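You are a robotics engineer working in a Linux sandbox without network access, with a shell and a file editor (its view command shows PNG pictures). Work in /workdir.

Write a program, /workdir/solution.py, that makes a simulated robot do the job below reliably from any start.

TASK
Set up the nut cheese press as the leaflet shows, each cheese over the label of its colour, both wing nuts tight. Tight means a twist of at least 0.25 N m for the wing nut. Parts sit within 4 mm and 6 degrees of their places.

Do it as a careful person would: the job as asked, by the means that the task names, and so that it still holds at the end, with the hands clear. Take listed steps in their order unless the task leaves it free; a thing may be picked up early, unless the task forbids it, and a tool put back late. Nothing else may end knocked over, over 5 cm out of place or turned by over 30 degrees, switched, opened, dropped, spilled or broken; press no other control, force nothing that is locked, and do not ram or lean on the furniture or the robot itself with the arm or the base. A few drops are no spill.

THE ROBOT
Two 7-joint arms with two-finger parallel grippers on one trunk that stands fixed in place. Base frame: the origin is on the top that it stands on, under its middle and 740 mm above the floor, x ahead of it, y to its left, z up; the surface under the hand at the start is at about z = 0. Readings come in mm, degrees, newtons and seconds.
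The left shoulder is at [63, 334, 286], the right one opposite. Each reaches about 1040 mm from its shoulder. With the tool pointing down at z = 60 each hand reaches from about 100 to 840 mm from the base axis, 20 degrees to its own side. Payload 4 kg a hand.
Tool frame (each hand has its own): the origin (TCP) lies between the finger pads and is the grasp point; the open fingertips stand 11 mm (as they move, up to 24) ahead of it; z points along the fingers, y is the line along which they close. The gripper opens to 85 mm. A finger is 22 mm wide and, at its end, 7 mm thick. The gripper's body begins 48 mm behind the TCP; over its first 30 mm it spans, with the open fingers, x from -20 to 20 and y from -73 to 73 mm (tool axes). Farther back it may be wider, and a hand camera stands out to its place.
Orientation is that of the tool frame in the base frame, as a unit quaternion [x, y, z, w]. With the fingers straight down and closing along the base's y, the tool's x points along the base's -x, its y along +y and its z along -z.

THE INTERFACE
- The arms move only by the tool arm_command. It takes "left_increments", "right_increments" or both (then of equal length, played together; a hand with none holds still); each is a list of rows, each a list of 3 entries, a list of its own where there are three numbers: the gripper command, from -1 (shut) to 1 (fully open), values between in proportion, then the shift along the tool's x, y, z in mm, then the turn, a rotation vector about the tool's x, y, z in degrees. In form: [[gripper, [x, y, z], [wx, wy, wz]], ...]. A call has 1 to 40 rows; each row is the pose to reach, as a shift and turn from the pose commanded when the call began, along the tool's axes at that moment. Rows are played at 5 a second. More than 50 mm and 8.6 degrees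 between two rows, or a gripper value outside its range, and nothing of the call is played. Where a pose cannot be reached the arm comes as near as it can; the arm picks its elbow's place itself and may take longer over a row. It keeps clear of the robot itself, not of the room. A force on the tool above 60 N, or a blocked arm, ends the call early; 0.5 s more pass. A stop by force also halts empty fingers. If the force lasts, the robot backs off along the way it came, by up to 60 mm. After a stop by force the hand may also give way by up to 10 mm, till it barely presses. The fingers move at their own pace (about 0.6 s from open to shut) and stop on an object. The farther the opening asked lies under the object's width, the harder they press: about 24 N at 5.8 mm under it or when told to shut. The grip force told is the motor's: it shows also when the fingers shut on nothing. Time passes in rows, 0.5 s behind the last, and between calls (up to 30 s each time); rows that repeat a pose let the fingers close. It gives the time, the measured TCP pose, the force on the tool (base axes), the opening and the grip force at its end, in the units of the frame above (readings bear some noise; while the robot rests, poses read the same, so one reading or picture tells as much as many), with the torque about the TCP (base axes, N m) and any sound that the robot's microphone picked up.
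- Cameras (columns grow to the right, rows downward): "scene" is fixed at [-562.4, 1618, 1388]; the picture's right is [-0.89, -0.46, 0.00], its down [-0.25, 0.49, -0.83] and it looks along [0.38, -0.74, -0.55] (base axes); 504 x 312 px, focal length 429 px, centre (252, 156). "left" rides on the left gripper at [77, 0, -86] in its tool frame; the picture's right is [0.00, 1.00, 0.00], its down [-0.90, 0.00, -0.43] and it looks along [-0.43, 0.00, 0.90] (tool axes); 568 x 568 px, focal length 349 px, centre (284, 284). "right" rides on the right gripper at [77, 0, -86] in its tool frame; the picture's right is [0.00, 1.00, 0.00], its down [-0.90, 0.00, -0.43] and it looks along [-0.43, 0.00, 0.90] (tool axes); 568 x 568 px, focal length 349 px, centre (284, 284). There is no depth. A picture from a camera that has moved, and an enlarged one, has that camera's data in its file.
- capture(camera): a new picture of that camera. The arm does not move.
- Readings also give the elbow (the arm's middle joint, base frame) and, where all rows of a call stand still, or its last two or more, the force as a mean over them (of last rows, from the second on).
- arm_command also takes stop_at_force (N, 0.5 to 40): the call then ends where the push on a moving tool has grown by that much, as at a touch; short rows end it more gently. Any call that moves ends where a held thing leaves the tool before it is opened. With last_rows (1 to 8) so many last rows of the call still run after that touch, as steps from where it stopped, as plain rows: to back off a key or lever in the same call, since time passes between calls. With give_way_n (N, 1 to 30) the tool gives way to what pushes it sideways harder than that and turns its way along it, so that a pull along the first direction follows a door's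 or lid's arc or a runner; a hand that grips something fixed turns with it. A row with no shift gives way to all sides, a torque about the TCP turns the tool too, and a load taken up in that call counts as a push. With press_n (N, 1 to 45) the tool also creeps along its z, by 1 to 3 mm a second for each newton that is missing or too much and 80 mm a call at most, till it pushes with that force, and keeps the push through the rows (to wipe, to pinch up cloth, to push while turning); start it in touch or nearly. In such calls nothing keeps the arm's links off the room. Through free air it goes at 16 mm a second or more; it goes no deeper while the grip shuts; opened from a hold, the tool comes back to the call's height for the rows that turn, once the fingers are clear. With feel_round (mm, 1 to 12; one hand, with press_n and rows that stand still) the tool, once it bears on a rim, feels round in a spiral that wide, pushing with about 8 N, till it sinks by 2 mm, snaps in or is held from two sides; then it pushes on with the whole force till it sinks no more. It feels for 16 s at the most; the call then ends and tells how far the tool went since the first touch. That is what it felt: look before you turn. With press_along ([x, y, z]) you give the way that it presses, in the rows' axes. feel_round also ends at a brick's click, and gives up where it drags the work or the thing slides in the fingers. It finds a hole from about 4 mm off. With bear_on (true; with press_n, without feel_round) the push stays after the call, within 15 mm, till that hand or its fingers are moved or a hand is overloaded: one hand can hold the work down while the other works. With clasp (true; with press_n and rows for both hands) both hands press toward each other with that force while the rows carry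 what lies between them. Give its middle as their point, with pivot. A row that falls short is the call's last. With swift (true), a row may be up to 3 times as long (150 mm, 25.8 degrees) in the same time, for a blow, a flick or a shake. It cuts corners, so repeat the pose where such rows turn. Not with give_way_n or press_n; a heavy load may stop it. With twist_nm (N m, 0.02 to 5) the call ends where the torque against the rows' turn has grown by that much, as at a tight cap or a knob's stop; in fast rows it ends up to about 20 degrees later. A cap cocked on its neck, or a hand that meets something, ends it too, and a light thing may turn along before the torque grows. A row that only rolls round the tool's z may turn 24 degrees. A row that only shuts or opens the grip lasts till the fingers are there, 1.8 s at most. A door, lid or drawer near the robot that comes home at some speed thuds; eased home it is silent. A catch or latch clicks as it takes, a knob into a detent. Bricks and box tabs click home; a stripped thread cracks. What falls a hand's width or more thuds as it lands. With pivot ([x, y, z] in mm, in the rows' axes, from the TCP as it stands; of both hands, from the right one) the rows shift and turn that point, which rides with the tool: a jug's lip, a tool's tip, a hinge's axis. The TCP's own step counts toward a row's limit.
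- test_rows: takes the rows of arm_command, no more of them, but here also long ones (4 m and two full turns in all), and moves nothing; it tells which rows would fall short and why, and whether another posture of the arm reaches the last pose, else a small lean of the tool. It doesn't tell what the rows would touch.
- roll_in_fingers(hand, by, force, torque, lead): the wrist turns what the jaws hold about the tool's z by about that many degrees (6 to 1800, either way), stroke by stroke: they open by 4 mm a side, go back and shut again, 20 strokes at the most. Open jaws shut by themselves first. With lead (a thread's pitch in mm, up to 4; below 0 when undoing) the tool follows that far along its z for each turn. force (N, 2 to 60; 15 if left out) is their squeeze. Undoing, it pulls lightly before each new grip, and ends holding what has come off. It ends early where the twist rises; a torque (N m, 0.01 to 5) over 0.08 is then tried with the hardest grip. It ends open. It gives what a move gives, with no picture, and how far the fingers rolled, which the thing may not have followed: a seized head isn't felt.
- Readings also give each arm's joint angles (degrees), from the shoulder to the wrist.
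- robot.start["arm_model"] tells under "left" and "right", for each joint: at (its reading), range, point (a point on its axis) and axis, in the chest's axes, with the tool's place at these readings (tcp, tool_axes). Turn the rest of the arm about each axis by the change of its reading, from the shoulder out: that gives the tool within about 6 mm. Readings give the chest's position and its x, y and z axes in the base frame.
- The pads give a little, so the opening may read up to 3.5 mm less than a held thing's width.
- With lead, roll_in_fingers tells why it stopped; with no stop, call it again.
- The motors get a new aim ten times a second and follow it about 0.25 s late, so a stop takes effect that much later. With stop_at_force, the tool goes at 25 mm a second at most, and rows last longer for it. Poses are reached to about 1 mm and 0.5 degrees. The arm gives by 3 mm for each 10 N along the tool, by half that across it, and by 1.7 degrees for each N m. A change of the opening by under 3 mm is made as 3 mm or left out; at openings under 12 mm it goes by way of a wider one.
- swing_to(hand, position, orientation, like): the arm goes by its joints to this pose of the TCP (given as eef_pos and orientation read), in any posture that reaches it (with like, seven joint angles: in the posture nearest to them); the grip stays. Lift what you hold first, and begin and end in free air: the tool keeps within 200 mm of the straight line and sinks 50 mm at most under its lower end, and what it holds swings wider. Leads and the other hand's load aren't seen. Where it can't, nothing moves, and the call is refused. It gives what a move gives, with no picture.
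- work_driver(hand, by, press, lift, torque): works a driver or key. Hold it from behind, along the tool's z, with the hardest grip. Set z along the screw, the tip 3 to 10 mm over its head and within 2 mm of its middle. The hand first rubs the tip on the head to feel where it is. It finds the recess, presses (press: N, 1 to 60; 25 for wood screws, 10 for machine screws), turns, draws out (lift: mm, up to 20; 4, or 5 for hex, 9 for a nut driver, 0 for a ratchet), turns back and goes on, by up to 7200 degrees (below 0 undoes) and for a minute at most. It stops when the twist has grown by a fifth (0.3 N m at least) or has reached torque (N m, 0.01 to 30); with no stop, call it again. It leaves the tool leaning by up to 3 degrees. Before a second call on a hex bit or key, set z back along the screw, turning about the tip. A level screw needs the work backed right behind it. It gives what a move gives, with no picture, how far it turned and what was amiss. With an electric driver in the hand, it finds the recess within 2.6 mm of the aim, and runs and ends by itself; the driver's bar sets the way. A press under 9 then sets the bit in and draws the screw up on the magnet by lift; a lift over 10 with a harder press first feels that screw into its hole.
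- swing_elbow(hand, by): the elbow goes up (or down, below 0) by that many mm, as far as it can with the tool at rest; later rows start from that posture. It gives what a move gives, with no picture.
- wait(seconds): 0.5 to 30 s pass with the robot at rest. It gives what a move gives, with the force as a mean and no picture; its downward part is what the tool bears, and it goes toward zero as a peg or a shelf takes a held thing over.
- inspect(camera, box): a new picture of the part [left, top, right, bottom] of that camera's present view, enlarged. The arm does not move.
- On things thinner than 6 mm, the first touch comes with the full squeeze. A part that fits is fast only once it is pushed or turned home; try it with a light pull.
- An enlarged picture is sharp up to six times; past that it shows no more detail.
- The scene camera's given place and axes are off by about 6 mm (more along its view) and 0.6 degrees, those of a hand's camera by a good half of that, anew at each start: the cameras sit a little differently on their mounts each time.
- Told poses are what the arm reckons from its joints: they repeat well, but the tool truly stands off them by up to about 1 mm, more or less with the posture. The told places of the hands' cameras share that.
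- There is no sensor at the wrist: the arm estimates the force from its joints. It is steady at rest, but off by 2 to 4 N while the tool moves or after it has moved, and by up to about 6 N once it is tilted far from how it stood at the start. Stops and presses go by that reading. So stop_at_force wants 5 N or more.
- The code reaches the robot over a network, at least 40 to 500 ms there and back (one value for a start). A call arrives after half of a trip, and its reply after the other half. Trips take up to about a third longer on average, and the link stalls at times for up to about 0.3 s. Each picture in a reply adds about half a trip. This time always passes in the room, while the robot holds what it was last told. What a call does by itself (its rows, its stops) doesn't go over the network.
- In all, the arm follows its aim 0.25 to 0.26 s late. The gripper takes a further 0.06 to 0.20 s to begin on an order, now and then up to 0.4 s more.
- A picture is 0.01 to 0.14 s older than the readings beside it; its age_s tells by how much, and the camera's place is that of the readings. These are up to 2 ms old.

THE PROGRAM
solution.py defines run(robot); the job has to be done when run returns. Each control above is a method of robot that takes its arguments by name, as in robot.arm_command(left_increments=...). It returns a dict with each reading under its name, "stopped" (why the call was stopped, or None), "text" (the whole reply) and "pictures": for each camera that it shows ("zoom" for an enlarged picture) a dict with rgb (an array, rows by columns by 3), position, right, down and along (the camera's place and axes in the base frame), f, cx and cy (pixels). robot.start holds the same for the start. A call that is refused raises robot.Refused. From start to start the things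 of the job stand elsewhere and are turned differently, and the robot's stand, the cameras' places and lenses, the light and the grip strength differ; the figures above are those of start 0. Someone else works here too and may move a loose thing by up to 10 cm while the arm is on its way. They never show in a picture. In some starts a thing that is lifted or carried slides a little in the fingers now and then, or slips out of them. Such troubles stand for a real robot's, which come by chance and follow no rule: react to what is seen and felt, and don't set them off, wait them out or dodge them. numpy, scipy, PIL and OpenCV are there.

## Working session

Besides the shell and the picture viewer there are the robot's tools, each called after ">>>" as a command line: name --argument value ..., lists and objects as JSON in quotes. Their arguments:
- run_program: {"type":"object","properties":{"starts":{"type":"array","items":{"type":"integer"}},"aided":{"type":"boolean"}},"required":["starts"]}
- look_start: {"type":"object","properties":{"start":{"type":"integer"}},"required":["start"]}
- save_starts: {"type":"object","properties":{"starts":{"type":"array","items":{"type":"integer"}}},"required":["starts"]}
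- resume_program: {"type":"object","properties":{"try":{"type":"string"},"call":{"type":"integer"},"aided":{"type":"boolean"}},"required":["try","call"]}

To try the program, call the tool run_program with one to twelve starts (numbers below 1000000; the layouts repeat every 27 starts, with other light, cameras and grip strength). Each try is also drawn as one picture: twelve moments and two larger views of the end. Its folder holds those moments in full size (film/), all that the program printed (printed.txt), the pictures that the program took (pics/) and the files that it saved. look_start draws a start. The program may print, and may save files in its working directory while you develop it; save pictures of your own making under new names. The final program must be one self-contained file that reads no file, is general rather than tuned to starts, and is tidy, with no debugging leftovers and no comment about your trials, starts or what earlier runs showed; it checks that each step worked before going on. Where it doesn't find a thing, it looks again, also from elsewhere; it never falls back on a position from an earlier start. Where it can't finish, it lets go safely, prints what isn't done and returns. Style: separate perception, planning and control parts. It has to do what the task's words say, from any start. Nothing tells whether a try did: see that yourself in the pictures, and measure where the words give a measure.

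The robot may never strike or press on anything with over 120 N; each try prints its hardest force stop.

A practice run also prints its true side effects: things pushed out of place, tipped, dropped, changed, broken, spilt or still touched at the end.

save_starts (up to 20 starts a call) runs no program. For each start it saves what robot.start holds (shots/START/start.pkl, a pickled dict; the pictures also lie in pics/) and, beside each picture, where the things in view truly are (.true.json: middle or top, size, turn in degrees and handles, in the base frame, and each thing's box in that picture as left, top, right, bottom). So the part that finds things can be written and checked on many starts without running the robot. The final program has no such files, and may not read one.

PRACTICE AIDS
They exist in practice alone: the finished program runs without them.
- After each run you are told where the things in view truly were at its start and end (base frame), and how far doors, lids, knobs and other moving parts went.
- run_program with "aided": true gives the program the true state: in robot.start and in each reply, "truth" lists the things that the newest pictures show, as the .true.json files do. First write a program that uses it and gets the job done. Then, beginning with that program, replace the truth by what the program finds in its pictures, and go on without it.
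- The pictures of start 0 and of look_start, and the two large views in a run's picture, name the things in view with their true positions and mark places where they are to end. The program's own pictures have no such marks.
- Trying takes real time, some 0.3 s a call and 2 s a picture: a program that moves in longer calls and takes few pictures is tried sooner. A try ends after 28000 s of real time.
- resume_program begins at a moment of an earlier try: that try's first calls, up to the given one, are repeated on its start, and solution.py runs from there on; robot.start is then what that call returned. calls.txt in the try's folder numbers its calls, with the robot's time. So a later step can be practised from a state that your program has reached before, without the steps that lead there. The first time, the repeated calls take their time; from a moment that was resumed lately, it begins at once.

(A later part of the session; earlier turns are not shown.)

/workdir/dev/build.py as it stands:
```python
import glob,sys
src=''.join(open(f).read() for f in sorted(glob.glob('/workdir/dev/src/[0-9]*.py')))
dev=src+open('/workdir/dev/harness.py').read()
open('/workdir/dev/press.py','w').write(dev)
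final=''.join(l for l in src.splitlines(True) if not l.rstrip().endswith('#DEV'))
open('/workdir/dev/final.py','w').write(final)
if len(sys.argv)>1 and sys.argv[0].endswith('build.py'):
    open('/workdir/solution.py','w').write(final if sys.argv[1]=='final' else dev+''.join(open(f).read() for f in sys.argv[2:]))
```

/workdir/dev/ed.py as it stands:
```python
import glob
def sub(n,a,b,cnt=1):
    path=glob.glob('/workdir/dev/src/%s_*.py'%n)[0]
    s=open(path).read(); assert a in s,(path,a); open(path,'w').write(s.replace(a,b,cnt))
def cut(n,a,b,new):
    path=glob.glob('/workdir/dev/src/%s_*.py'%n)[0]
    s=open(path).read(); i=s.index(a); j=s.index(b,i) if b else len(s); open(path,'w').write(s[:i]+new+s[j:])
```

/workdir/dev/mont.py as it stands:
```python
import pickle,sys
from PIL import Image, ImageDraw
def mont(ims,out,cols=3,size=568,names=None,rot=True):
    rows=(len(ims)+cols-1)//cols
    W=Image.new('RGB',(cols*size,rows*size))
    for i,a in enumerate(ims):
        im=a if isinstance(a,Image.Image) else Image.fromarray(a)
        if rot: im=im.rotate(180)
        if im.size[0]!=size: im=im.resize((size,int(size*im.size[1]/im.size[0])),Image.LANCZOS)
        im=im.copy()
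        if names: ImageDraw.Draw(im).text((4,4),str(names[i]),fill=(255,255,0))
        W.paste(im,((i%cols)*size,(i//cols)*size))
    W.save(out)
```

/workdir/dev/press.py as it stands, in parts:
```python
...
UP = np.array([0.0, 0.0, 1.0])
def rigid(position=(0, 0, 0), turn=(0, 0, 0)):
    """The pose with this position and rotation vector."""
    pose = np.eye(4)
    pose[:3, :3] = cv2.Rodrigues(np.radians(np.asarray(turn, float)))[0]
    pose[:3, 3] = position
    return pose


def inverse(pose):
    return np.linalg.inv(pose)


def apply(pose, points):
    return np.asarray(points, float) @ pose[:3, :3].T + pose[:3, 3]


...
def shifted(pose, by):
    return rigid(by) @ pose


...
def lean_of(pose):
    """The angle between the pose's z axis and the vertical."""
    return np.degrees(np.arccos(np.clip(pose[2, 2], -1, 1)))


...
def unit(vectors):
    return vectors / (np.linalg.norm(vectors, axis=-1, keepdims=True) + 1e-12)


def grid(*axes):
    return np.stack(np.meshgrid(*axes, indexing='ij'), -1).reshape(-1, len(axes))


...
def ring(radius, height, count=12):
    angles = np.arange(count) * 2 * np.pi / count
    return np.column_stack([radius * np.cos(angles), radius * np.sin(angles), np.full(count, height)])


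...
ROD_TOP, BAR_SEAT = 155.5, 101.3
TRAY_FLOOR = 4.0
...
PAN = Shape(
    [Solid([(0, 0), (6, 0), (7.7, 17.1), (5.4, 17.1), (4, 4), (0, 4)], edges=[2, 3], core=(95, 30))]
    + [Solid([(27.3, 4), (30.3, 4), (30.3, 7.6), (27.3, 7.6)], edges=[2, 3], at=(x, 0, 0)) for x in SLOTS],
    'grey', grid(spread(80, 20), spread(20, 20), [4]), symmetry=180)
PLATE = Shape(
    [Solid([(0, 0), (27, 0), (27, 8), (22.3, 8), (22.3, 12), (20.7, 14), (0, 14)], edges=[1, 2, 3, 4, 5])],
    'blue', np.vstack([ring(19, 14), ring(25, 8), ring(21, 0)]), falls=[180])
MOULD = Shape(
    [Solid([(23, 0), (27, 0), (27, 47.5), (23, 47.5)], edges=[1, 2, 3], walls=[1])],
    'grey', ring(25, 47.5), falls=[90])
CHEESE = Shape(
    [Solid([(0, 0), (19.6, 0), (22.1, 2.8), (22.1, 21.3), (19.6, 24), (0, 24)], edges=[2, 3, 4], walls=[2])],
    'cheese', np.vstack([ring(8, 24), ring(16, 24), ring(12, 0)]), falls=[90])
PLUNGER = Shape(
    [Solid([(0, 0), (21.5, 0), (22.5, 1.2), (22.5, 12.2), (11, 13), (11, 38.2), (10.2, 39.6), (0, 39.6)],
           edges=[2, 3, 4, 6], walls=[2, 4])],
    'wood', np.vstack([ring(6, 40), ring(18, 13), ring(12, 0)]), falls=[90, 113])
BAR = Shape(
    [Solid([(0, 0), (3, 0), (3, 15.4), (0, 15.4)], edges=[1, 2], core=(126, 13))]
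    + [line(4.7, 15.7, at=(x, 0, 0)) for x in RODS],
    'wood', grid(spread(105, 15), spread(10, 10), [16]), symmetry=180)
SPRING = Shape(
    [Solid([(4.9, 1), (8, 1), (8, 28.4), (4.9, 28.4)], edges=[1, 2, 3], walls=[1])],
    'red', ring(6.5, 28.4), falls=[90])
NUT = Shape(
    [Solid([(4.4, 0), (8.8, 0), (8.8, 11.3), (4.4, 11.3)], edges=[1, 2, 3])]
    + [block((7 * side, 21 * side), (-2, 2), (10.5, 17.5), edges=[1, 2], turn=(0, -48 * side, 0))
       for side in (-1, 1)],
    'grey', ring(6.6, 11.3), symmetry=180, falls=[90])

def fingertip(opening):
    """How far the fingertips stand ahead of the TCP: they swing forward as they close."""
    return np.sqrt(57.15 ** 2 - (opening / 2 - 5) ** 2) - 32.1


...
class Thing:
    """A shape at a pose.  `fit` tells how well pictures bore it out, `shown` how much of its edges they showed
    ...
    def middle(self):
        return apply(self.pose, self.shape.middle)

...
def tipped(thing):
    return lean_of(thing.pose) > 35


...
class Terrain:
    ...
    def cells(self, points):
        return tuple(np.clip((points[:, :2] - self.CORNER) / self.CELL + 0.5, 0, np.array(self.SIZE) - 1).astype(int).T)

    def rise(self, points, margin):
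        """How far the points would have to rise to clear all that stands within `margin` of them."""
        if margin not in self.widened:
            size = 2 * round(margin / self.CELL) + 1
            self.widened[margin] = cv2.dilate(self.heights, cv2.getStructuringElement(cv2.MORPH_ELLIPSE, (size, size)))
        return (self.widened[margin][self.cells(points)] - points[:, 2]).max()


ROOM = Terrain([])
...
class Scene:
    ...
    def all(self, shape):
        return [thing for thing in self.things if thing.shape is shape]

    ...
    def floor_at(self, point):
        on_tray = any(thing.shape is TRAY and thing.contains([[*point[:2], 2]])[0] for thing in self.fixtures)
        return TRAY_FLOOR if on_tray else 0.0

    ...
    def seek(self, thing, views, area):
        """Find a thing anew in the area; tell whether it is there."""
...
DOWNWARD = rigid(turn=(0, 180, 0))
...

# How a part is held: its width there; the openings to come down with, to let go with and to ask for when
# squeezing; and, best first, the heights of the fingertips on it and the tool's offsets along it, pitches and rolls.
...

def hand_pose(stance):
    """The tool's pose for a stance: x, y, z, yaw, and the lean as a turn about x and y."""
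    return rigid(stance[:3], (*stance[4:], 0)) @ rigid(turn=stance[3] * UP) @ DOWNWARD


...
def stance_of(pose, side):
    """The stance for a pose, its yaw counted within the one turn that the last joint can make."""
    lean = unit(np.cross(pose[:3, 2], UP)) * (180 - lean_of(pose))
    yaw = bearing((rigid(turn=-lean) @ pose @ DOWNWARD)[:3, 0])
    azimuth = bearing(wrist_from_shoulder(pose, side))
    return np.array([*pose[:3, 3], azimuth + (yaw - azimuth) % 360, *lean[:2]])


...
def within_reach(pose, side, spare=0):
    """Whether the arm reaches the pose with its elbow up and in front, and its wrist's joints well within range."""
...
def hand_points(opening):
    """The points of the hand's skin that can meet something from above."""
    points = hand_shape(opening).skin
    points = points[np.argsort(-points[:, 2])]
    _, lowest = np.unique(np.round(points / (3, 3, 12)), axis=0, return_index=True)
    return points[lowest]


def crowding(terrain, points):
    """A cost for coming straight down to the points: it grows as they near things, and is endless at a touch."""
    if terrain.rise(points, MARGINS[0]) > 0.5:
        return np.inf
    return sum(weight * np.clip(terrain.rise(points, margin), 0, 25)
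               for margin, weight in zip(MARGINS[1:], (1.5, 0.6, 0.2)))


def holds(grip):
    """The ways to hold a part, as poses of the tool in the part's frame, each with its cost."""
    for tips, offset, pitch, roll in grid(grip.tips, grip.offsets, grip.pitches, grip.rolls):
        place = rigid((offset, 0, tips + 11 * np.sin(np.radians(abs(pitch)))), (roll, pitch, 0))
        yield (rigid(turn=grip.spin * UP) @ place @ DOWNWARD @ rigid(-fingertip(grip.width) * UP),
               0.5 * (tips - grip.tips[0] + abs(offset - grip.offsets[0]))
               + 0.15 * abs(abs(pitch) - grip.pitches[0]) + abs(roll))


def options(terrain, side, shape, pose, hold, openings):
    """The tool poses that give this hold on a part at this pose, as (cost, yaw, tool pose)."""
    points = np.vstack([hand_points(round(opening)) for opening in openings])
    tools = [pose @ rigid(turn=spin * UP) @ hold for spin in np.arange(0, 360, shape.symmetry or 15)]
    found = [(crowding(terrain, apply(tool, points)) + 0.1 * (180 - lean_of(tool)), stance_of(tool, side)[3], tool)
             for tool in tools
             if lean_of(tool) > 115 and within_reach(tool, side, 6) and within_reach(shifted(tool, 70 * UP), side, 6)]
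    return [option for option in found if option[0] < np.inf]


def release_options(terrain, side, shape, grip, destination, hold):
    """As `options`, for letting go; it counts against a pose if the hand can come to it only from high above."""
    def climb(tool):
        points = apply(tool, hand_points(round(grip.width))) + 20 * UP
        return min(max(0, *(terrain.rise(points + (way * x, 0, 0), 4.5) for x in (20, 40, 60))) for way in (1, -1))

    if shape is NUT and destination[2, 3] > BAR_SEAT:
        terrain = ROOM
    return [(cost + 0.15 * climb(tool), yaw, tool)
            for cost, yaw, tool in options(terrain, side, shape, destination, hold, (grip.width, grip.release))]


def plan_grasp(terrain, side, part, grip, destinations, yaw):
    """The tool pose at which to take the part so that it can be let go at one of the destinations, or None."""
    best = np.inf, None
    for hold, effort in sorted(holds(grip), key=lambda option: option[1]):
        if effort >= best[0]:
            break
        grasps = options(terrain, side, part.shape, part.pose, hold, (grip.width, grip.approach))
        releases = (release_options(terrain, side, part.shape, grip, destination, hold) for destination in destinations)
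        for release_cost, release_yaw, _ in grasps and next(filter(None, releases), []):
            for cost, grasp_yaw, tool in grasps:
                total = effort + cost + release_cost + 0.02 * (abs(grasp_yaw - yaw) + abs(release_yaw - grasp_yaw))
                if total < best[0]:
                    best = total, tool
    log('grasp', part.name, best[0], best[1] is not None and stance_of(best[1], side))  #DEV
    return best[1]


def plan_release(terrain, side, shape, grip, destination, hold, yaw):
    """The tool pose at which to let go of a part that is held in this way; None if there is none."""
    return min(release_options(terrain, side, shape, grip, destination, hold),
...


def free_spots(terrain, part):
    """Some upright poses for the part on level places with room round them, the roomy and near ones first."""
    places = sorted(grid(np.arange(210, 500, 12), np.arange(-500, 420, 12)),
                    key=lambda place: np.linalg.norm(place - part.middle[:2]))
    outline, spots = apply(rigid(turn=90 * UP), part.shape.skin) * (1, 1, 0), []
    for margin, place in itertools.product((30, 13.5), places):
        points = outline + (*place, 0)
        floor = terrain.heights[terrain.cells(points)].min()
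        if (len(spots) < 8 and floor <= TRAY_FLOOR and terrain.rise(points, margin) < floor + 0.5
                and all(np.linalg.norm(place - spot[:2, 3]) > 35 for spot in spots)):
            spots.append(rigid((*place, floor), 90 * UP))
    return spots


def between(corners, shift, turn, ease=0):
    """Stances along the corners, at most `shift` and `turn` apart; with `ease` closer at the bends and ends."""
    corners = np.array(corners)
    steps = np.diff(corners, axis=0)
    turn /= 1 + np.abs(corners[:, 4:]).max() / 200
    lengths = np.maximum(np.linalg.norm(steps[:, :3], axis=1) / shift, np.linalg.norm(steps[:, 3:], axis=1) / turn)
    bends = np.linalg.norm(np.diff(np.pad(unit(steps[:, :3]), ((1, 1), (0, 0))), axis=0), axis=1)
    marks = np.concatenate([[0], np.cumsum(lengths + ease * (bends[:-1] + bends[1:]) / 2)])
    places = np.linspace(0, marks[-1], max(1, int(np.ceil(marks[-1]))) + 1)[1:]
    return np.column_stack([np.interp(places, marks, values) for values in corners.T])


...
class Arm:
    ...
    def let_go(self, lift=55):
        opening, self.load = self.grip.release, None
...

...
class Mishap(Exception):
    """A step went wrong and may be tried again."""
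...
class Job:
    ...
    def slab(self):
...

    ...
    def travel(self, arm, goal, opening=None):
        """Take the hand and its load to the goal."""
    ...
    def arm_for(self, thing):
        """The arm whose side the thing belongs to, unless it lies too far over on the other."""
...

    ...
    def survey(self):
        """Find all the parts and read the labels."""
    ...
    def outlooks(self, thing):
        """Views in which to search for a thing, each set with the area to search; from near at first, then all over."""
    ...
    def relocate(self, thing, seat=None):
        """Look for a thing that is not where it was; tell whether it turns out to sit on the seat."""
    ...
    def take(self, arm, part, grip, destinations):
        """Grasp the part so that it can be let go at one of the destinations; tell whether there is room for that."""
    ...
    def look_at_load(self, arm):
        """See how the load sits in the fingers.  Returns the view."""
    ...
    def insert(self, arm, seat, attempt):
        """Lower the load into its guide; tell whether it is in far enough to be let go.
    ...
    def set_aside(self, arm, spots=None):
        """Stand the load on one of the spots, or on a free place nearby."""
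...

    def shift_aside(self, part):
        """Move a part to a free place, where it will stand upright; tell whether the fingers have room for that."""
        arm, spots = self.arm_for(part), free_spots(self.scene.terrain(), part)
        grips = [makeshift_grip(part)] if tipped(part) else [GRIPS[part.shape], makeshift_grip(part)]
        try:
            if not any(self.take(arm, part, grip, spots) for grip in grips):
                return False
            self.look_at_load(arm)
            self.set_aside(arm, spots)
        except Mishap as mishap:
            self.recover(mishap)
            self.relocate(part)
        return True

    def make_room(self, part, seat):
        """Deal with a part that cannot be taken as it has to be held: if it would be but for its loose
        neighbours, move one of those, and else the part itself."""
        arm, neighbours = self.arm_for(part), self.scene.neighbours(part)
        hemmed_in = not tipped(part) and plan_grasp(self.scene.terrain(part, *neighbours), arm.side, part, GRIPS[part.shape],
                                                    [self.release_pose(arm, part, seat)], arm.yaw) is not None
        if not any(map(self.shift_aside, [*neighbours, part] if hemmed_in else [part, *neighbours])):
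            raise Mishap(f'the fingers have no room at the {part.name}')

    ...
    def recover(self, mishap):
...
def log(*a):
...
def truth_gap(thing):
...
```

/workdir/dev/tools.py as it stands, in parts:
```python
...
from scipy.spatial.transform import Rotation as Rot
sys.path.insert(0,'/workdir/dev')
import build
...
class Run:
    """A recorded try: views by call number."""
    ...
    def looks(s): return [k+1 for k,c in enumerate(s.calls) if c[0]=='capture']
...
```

```bash
cd /workdir; cat > /tmp/e2.py <<'E'
import sys; sys.path.insert(0,'/workdir/dev')
from ed import *
cut(5,'# How a part is held','def hand_pose(','''# How a part is held: its width there; the openings to come down with, to let go with and to ask for when squeezing;
# and, best first, the heights of the fingertips on it and the tool's offsets along it, pitches, rolls and depths.
# `spin` turns the hold round the part's axis, and `ease` is the lean from which the part still falls upright.
Grip = collections.namedtuple('Grip', 'width approach release squeeze tips offsets pitches rolls depths spin ease',
                              defaults=[(0,), (0,), (0,), (0,), 0, 0])
PITCHES = (0, 6, -6, 12, -12, 18)
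GRIPS = {
    PAN: Grip(76, 85, 85, 69, (5.5, 10), (0, 12, -12), PITCHES[:3]),
    PLATE: Grip(44.6, 56, 50, 40, (8.6,)),
    MOULD: Grip(53, 66, 60, 48, (20, 28), pitches=PITCHES),
    CHEESE: Grip(43.5, 58, 50, 40.3, (7.5, 12), pitches=PITCHES),
    PLUNGER: Grip(22, 36, 32, 17.5, (15.5, 20.5), pitches=PITCHES),
    BAR: Grip(32, 50, 44, 0, (2.5, 7), (-34, -24, 0)),      # off its middle, so that the camera sees a hole
    SPRING: Grip(16.4, 30, 26, 12.5, (6, 14), pitches=PITCHES[:5]),
    NUT: Grip(17.6, 34, 52, 0, (2.2,)),
}
# A part that has tipped over is taken across its widest place and at a slant, so that the wrist can stand it up.
SLANTS = tuple(sign * pitch for pitch in range(45, 136, 9) for sign in (1, -1))
TIPPED_GRIPS = {
    PLATE: Grip(54, 66, 66, 49, (-6,), pitches=SLANTS, depths=(6, 2), ease=60),
    MOULD: Grip(53, 68, 66, 48, (14,), pitches=SLANTS, depths=(6,), ease=33),
    CHEESE: Grip(43.5, 58, 56, 40.3, (3,), pitches=SLANTS, depths=(6,), ease=42),
    PLUNGER: Grip(45, 60, 58, 40, (-4,), pitches=SLANTS, depths=(5,), ease=42),
    SPRING: Grip(16.4, 32, 26, 12.5, (5,), pitches=SLANTS, depths=(5, 2, -1), ease=15),
    NUT: Grip(41.5, 54, 54, 36, (7,), pitches=SLANTS, depths=(8, 6, 4, 1), spin=90, ease=30),
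}


def cramped_grip(shape):
    """How to take an upright part that has little room round it."""
    if shape is PLATE:
        return Grip(54, 63, 63, 49, (2, 4), rolls=(0, 12, -12))
    grip = GRIPS[shape]
    opening = min(85, grip.width + 9)
    return grip._replace(approach=opening, release=opening, rolls=(0, 12, -12),
                         tips=(*grip.tips, shape.height - 5), pitches=(0, 12, -12, 24, -24))


''')
cut(5,'def holds(','def plan_grasp(','''def holds(grip):
    """The ways to hold a part, as poses of the tool in the part's frame, each with its cost."""
    choices = grid(grip.tips, grip.offsets, grip.pitches, grip.rolls, grip.depths)
    costs = np.abs(np.abs(choices) - np.abs(choices[0])) @ (0.5, 0.5, 0.15, 1, 2)
    for (tips, offset, pitch, roll, depth), cost in zip(choices, costs):
        place = rigid((offset, 0, tips + 11 * np.sin(np.radians(abs(pitch)))), (roll, pitch, 0))
        yield rigid(turn=grip.spin * UP) @ place @ DOWNWARD @ rigid((depth - fingertip(grip.width)) * UP), cost


def options(terrain, side, pose, hold, openings, spin):
    """The tool poses that give this hold on a part at this pose, at each step of `spin` round its axis,
    as (cost, yaw, tool pose)."""
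    points = np.vstack([hand_points(round(opening)) for opening in openings])
    tools = [pose @ rigid(turn=turn * UP) @ hold for turn in np.arange(0, 360, spin)]
    found = [(crowding(terrain, apply(tool, points)) + 0.1 * (180 - lean_of(tool)), stance_of(tool, side)[3], tool)
             for tool in tools
             if lean_of(tool) > 115 and within_reach(tool, side, 6) and within_reach(shifted(tool, 70 * UP), side, 6)]
    return [option for option in found if option[0] < np.inf]


def release_options(terrain, side, shape, grip, destination, hold):
    """As `options`, for letting go; it counts against a pose if the hand can come to it only from high above."""
    def climb(tool):
        points = apply(tool, hand_points(round(grip.width))) + 20 * UP
        return min(max(0, *(terrain.rise(points + (way * x, 0, 0), 4.5) for x in (20, 40, 60))) for way in (1, -1))

    if shape is NUT and destination[2, 3] > BAR_SEAT:
        terrain = ROOM
    if grip.ease:
        lean = rigid(turn=unit(np.cross(UP, hold[:3, 2])) * np.clip(160 - lean_of(hold), 0, grip.ease))
        hold = shifted(lean, -apply(lean, shape.skin)[:, 2].min() * UP) @ hold
    spin = 15 if grip.ease else shape.symmetry or 15
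    return [(cost + 0.15 * climb(tool), yaw, tool)
            for cost, yaw, tool in options(terrain, side, destination, hold, (grip.width, grip.release), spin)]


''')
sub(5,"grasps = options(terrain, side, part.shape, part.pose, hold, (grip.width, grip.approach))","grasps = options(terrain, side, part.pose, hold, (grip.width, grip.approach), part.shape.symmetry or 15)")
cut(5,'def free_spots(','def between(','''def free_spots(terrain, part, apart=35):
    """Some upright poses for the part on level places with room round them, the roomy and near ones first."""
    places = sorted(grid(np.arange(210, 500, 12), np.arange(-500, 420, 12)),
                    key=lambda place: np.linalg.norm(place - part.middle[:2]))
    outline, spots = apply(rigid(turn=90 * UP), part.shape.skin) * (1, 1, 0), []
    for margin, place in itertools.product((30, 13.5), places):
        points = outline + (*place, 0)
        floor = terrain.heights[terrain.cells(points)].min()
        if (len(spots) < 10 and floor <= TRAY_FLOOR and terrain.rise(points, margin) < floor + 0.5
                and all(np.linalg.norm(place - spot[:2, 3]) > apart for spot in spots)):
            spots.append(rigid((*place, floor), 90 * UP))
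    return spots


def makeshifts(scene, side, part):
    """Yield ways to move a part to a free place, the best first: its pose, a grip, and the poses to leave it in.

    One that has tipped over is stood up, on either end if they are alike.  Where the wrist cannot do that,
    it is first laid down in a direction in which it can.
    """
    shape, pose, terrain = part.shape, part.pose, scene.terrain(part)
    spots = free_spots(scene.terrain(), part, 70 if tipped(part) else 35)
    if not tipped(part):
        yield pose, GRIPS[shape], spots
        yield pose, cramped_grip(shape), spots
    elif shape in TIPPED_GRIPS:
        grip = TIPPED_GRIPS[shape]
        if shape in (MOULD, CHEESE, SPRING):
            yield pose @ rigid(2 * shape.middle, (180, 0, 0)), grip, spots
        yield pose, grip, spots
        lies = (spot @ rigid(turn=yaw * UP) @ shape.rests[1] for spot in spots for yaw in range(0, 360, 30))
        handy = (lie for lie in lies if plan_grasp(terrain, side, Thing('', shape, lie), grip, spots, 180) is not None)
        yield pose, grip._replace(ease=0), list(itertools.islice(handy, 5))


''')
cut(7,'    def shift_aside(','    def make_room(','''    def shift_aside(self, part):
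        """Move a part to a free place; tell whether the fingers have room for that."""
        arm = self.arm_for(part)
        try:
            for part.pose, grip, spots in makeshifts(self.scene, arm.side, part):
                if self.take(arm, part, grip, spots):
                    self.look_at_load(arm)
                    self.set_aside(arm, spots)
                    return True
            return False
        except Mishap as mishap:
            self.recover(mishap)
            self.relocate(part)
            return True

''')
sub(2,"    'grey', ring(6.6, 11.3), symmetry=180, falls=[90])","    'grey', ring(6.6, 11.3), symmetry=180, falls=[90, 125])")
E
python /tmp/e2.py && python dev/build.py dev; cat > /tmp/c5.py <<'E'
import sys,time; sys.path.insert(0,'/workdir/dev')
from tools import *
r=Run('013_start33'); L=r.looks()
def at(step): 
    n=int([l for l in r.log if '===== '+step in l][0].split()[0][1:]); return [m for m in L if m>n][0]
cases=(('spring',SPRING,'right',[(440,-170),(400,-300),(250,-100),(470,50)]),('wing nut',NUT,'right',[(440,-170),(400,-300),(250,-100)]),('plunger',PLUNGER,'right',[(260,-130),(440,-130)]),('cheese',CHEESE,'right',[(260,-130),(440,-130)]),('mould',MOULD,'left',[(260,120),(440,120)]))
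for name,shape,side,places in cases[int(sys.argv[1])::2]:
    sc=r.scene(at(name)); part=[t for t in sc.all(shape) if t not in sc.press][0]
    for rest in shape.rests[1:]:
      for p in places:
        res=''; t0=time.time()
        for yaw in range(0,360,45):
            part.pose=rigid((*p,sc.floor_at(p)),(0,0,yaw))@rest; out='   -   '
            for part.pose,grip,spots in makeshifts(sc,side,part):
                tool=plan_grasp(sc.terrain(part),side,part,grip,spots,180)
                if tool is not None:
                    hold=inverse(part.pose)@tool
                    rel=next(filter(lambda x:x is not None,(plan_release(sc.terrain(part),side,shape,grip,s,hold,180) for s in spots)))
                    out='%s%2.0f/%2.0f '%('S' if grip.ease else 'L',180-lean_of(tool),180-lean_of(rel)); break
            res+=out
        print(name,round(lean_of(rest)),p,res,'%.1fs'%((time.time()-t0)/8),flush=True)
E
export OMP_NUM_THREADS=1; (timeout 560 python /tmp/c5.py 0 > /tmp/o0 2>&1 &  timeout 560 python /tmp/c5.py 1 > /tmp/o1 2>&1; wait); cat /tmp/o0 /tmp/o1
```

```text
spring 90 (440, -170) S36/39    -      -   S23/57 S36/39 L23/23    -   S23/57  3.0s
spring 90 (400, -300) S27/48 S18/57 S23/57 S23/57 S27/48 S36/39 S23/57 S23/57  0.9s
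spring 90 (250, -100) S18/57 S18/57 S23/57 S23/57 S23/57 S18/57 S23/57 S23/57  0.8s
spring 90 (470, 50) S36/39 S23/57 S27/48 S23/57 S45/30 S27/48 S27/48 S23/57  0.8s
plunger 90 (260, -130) S 0/48 S47/20 S23/30 S18/30 S47/20 S39/20 S31/21 S31/39  0.5s
plunger 90 (440, -130) S35/30 S23/30 S23/30 S23/30 S23/30 S27/21 S 9/39 S31/21  0.6s
plunger 113 (260, -130) L14/27 S52/21 S37/48 S37/48 S52/21 S52/21 S52/21 S32/57  0.7s
plunger 113 (440, -130) S37/48 S27/48 S23/48 S27/48 S43/39 S35/39 S37/48 S35/39  0.5s
mould 90 (260, 120) S31/30 S 0/57 S31/30 S47/20 S45/20 S39/21 S 9/48 S45/20  0.7s
mould 90 (440, 120)    -   S17/48 S17/48 S15/57    -   S23/39 S 9/48 S39/21  1.0s
Traceback (most recent call last):
  File "/tmp/c5.py", line 2, in <module>
    from tools import *
  File "/workdir/dev/tools.py", line 31, in <module>
    M15={'left':rigid([-0.51,-1.15,0.4],[0.04,-0.32,0.1]),'right':rigid([-0.52,-0.31,5.18],[-0.06,0.23,-0.11])}
                ^^^^^
NameError: name 'rigid' is not defined
```

```bash
cd /workdir; python - <<'E'
import sys; sys.path.insert(0,'/workdir/dev')
from ed import *
sub(5,"""    best = np.inf, None
    for hold, effort""","""    best, spin = (np.inf, None), 15 if tipped(part) else part.shape.symmetry or 15
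    for hold, effort""")
sub(5,"(grip.width, grip.approach), part.shape.symmetry or 15)","(grip.width, grip.approach), spin)")
E
python dev/build.py dev; OMP_NUM_THREADS=1 timeout 560 python /tmp/c5.py 1; ls dev; tail -5 dev/harness.py; ls -la runs/013_start33 | head -20
```

```text
wing nut 90 (440, -170)    -   L15/15 S15/60 S15/60 S18/42 L15/15 S 9/51    -    3.2s
wing nut 90 (400, -300)    -   S18/42    -      -   S18/42 S18/42 L 0/ 0    -    3.0s
wing nut 90 (250, -100) S 0/60 S 0/60 S 9/51 S 0/60 S 0/60 S18/42 S 0/60 L 0/ 0  1.5s
wing nut 125 (440, -170)    -      -   L 1/36    -   L17/18    -   L 1/36    -    5.6s
wing nut 125 (400, -300) L10/45 L17/18    -      -   L17/18 L17/18 L 1/36    -    4.4s
wing nut 125 (250, -100) L 1/36 L 8/27 L 1/36    -   L17/18 L17/18    -   L 1/36  4.0s
cheese 90 (260, -130) S39/20 S47/20 S31/21 S 0/48 S 0/48 S18/30 S31/39 S18/30  0.8s
cheese 90 (440, -130) S31/39 S31/21 S 0/48 S31/39 S31/39 S23/30 S18/30 S23/30  0.9s
base.py
build.py
ed.py
ev.py
ev2.py
final.py
harness.py
meas.py
meas2.py
meas3.py
mont.py
press.py
profile_map.py
replay.py
src
src_009
src_010
src_011
src_012
src_013
survey.py
tools.py
        log(traceback.format_exc()); print(traceback.format_exc()[-600:])
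    log('real %.0f s' % (time.time() - _T0))
    open('log.txt', 'w').write('\n'.join(_LOG) + '\n')
    pickle.dump(({k: v for k, v in robot.start.items() if k != 'pictures'}, _CALLS), open('calls.pkl', 'wb'))
    pickle.dump(_STATES, open('states.pkl', 'wb'))
total 34328
drwxr-xr-x  4 agent agent     4096 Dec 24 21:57 .
drwxr-xr-x 62 agent agent     4096 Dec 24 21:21 ..
-rw-r--r--  1 agent agent 33102673 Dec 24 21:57 calls.pkl
-rw-r--r--  1 agent agent     8651 Jan  1  1970 calls.txt
drwxr-xr-x  2 agent agent     4096 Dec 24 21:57 film
-rw-r--r--  1 agent agent  1538975 Jan  1  1970 film.png
-rw-r--r--  1 agent agent    62910 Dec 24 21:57 log.txt
drwxr-xr-x  2 agent agent     4096 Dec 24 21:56 pics
-rw-r--r--  1 agent agent       48 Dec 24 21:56 printed.txt
-rw-r--r--  1 agent agent    89532 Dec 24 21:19 solution.py
-rw-r--r--  1 agent agent   315397 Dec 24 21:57 states.pkl
```

```bash
cd /workdir; cat > dev/drill.py <<'E'


# ---------------------------------------------------------------- drill: stand up parts that were laid on their side
def _lay(job, part, rng):
    arm = job.arm_for(part)
    spots = free_spots(job.scene.terrain(), part, 70)[:6]
    spots = [spots[k] for k in rng.permutation(len(spots))]
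    if part.shape in (SPRING, NUT):
        if not job.take(arm, part, GRIPS[part.shape], spots): return False
        for spot in spots:
            for yaw in rng.uniform(0, 360, 12):
                pose = shifted(spot, rng.uniform(22, 35) * UP) @ rigid(turn=yaw * UP) @ rigid(turn=(0, rng.choice([-1, 1]) * (28 if part.shape is SPRING else 45), 0))
                tool = pose @ arm.hold
                if within_reach(tool, arm.side, 6) and crowding(job.scene.terrain(part), apply(tool, hand_points(50))) < np.inf:
                    job.travel(arm, tool); arm.let_go(); return True
        job.set_aside(arm); return False
    lies = [spot @ rigid(turn=rng.uniform(0, 360) * UP) @ part.shape.rests[1] for spot in spots for _ in range(3)]
    if not job.take(arm, part, TIPPED_GRIPS[part.shape]._replace(ease=0), lies): return False
    job.set_aside(arm, lies); return True
def _drill(job):
    job.survey()
    rng = np.random.default_rng(int(abs(job.left.robot.start['left_eef_pos'][0] * 1000 + job.slab.pose[0, 3] * 10)))
    squat = [PLUNGER, CHEESE, MOULD]
    for shape, k in [(SPRING, 0), (NUT, 0), (squat[rng.integers(3)], rng.integers(3)), (NUT, 1)]:
        part = job.scene.all(shape)[k]
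        log('===== DRILL', part.name)
        try:
            if not _lay(job, part, rng):
                log('DRILL not laid'); continue
            for _ in range(5):
                for n, (views, area) in zip(range(3), job.outlooks(part)):
                    if job.scene.seek(part, views, area): break
                else:
                    log('DRILL lost', truth_gap(part)); job.scene.things.remove(part); job.scene.things.insert(len(job.scene.things), part); break
                log('DRILL state', part.name, part.middle, lean_of(part.pose), truth_gap(part))
                if not tipped(part): break
                job.relocate = lambda *a: None
                ok = job.shift_aside(part)
                del job.relocate
                if not ok:
                    log('DRILL no room'); break
        except (Mishap, GiveUp) as e:
            log('DRILL failed', e); job.__dict__.pop('relocate', None); job.recover(Mishap('drill'))
Job.assemble = _drill
E
sed -i 's/job.scene.things.remove(part); job.scene.things.insert(len(job.scene.things), part); //' dev/drill.py
python dev/build.py dev dev/drill.py; cat /tmp/t11.py | head -60; timeout 500 python /tmp/t11.py 3 2>&1 | tail -5
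```

```text
import sys,time; sys.path.insert(0,'/workdir/dev')
from tools import *
press.ECHO=True
s=int(sys.argv[1])
V=load(f'runs/008_start{s}/log.pkl')
st=pickle.load(open(f'shots/{s}/start.pkl','rb'))
ROUTES=[]
class Fake:
    Refused=Exception
    def __init__(s): s.start=st; s.P={k:toolpose(st,k) for k in ('left','right')}; s.w={'left':85,'right':85}; s.t=0
    def arm_command(s,**kw):
        side='left' if 'left_increments' in kw else 'right'; rows=kw[side+'_increments']; base=s.P[side]; prev=base; pts=[base[:3,3]]
        for g,p,r in rows:
            P=base@rigid(p,r); d=inverse(prev)@P; assert np.linalg.norm(d[:3,3])<=50 and (np.linalg.norm(turn_of(d))<=8.6 or np.linalg.norm(turn_of(d)[:2])<1e-4),(d,); prev=P; pts.append(P[:3,3])
        if getattr(J,side).load and len(rows)>8 and len(kw)==1: ROUTES.append((getattr(J,side).load.name,np.array(pts)))
        s.P[side]=P; s.t+=.5+.2*len(rows); s.w[side]=max((g+1)*42.5,s.held)
        r={'time_s':round(s.t,1),'stopped':'tug' if kw.get('stop_at_force')==8 else ('torque' if kw.get('twist_nm') and not kw.get('press_n') and J.right.load.pose[2,3]<140 else None),'text':''}
        for k,P in s.P.items():
            w=P[:3,3]-309.5*P[:3,2]
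            r.update({k+'_eef_pos':P[:3,3],k+'_orientation':Rot.from_matrix(P[:3,:3]).as_quat(),k+'_grip_width':s.w[k],k+'_gripper_force':10,k+'_force':[0,0,0],k+'_ft_torque':[0,0,0],k+'_elbow':(w+SHOULDERS[k])/2+[0,0,300],k+'_joint angles':[0]*7})
        return r
    held=0
    def swing_elbow(s,**kw): return s.arm_command(**{kw['hand']+'_increments':[[1,[0,0,0],[0,0,0]]]})
R=Fake(); J=Job(R)
q={'left':iter('mid label l0 l1 l2'.split()),'right':iter('r0 r1 r2 r3'.split())}
Arm.look=lambda a: V.get(next(q[a.side],None))
t0=time.time(); J.survey(); print('survey',time.time()-t0)
J.survey=lambda:None
Scene.follow=Scene.sits=lambda *a,**k:True
Scene.rod_offset=lambda *a:np.zeros(3)
Scene.strays=lambda *a:[]
def ff(t,*a): t.fit=1; return t
press.fitted=press.as_held=ff
oi=Job.install
def inst(self,part,seat):
    R.held=GRIPS[part.shape].width; t=time.time(); r=oi(self,part,seat); print('cpu %.1f'%(time.time()-t)); return r
Job.install=inst
T0=J.scene.terrain()
try: J.assemble()
finally:
    im=cv2.cvtColor(np.clip(T0.heights*3+20,0,255).astype(np.uint8),cv2.COLOR_GRAY2RGB)[80:420,130:850]; im=cv2.resize(im,None,fx=2,fy=2); side=np.zeros((330,im.shape[1],3),np.uint8)
    for k,(n,p) in enumerate(ROUTES):
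        c=tuple(int(x) for x in np.random.RandomState(k).randint(60,255,3)); u=(((p[:,1]+780)/1.5-130)*2).astype(int); v=((p[:,0]/1.5-80)*2).astype(int); w=(329-p[:,2]*1.33).astype(int)
        for img,y in ((im,v),(side,w)):
            cv2.polylines(img,[np.column_stack([u,y]).astype(np.int32)],False,c,1)
            for a,b in zip(u,y): cv2.circle(img,(int(a),int(b)),2,c,-1)
    cv2.imwrite('/tmp/m.png',np.vstack([im,side]))
    place = min(RODS, key=lambda x: np.linalg.norm(apply(slab.pose, (x, 0, 0)) - view.eye))
  File "/workdir/dev/press.py", line 838, in <lambda>
    place = min(RODS, key=lambda x: np.linalg.norm(apply(slab.pose, (x, 0, 0)) - view.eye))
                                                                                 ^^^^^^^^
AttributeError: 'NoneType' object has no attribute 'eye'
```

```bash
cd /workdir; sed -i 's/^Scene.rod_offset=.*/Scene.follow_rod=lambda *a:True/' /tmp/t11.py; timeout 500 python /tmp/t11.py 3 2>&1 | grep -A22 "===== bar" | cut -c1-170; rm -rf dev/src_014; cp -r dev/src dev/src_014; python dev/build.py dev dev/drill.py; tail -3 solution.py
```

```text
#0 ===== bar
#0 grasp bar 0.99 [ 476.73 -378.65   42.6   280.66    2.47   -0.88]
#0    r t=209.6 n=9 [ 476.7 -378.7  172.1  280.7    2.5   -0.9] e [-0. -0. -0.] [ 0.  0. -0.] w 50.00 10 F [0 0 0] Tz 0 sw 0 q7 0 
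#0    r t=210.7 n=3 [ 476.7 -378.7   68.6  280.7    2.5   -0.9] e [-0. -0. -0.] [-0. -0. -0.] w 50.00 10 F [0 0 0] Tz 0 sw -0 q7 0 
#0    r t=212.4 n=6 [ 476.7 -378.7   42.6  280.7    2.5   -0.9] e [-0. -0. -0.] [-0. -0. -0.] w 50.00 10 F [0 0 0] Tz 0 sw -0 q7 0 stop_at_force
#0    r t=213.1 n=1 [ 476.7 -378.7   42.6  280.7    2.5   -0.9] e [-0. -0. -0.] [-0. -0. -0.] w 32 10 F [0 0 0] Tz 0 sw -0 q7 0 
#0    r t=217.4 n=19 [378.6  12.9 199.  270.1  -0.    0. ] e [-0. -0. -0.] [ 0. -0. -0.] w 32 10 F [0 0 0] Tz 0 sw -0 q7 0 
#0 held bar 1 [0. 0. 0.] [-0. -0. -0.] 
#0    r t=218.3 n=2 [344.6  12.9 199.  270.1   0.    0. ] e [-0. -0. -0.] [ 0.  0. -0.] w 32 10 F [0 0 0] Tz 0 sw 0 q7 0 
#0    r t=219.0 n=1 [344.6  12.9 187.  270.1   0.    0. ] e [-0. -0. -0.] [ 0.  0. -0.] w 32 10 F [0 0 0] Tz 0 sw 0 q7 0 
#0 entry [  0.   -0.  -59.2] 0.00
#0    r t=220.3 n=4 [344.6  12.9 172.  270.1   0.    0. ] e [-0. -0. -0.] [ 0.  0. -0.] w 32 10 F [0 0 0] Tz 0 sw 0 q7 0 stop_at_force
#0 seat bar [0. 0. 0.] [0. 0. 0.]
#0 held bar 1 [0. 0. 0.] [0. 0. 0.] 
#0 ends 145.50 145.50
#0    r t=221.0 n=1 [344.6  12.9 172.  270.1   0.    0. ] e [-0. -0. -0.] [ 0.  0. -0.] w 32 10 F [0 0 0] Tz 0 sw 0 q7 0 
#0    r t=223.9 n=12 [344.6  12.9 125.8 270.1   0.    0. ] e [-0. -0. -0.] [ 0.  0. -0.] w 32 10 F [0 0 0] Tz 0 sw 0 q7 0 stop_at_force
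#0 seat bar [ 0. -0.  0.] [0. 0. 0.]
#0 held bar 1 [0. 0. 0.] [0. 0. 0.] 
#0 ends 99.30 99.30
#0    r t=225.2 n=4 [344.6  12.9 180.8 270.1   0.    0. ] e [-0. -0. -0.] [ 0.  0. -0.] w 44.00 10 F [0 0 0] Tz 0 sw 0 q7 0 
cpu 2.5
#0 ===== spring
        except (Mishap, GiveUp) as e:
            log('DRILL failed', e); job.__dict__.pop('relocate', None); job.recover(Mishap('drill'))
Job.assemble = _drill
```

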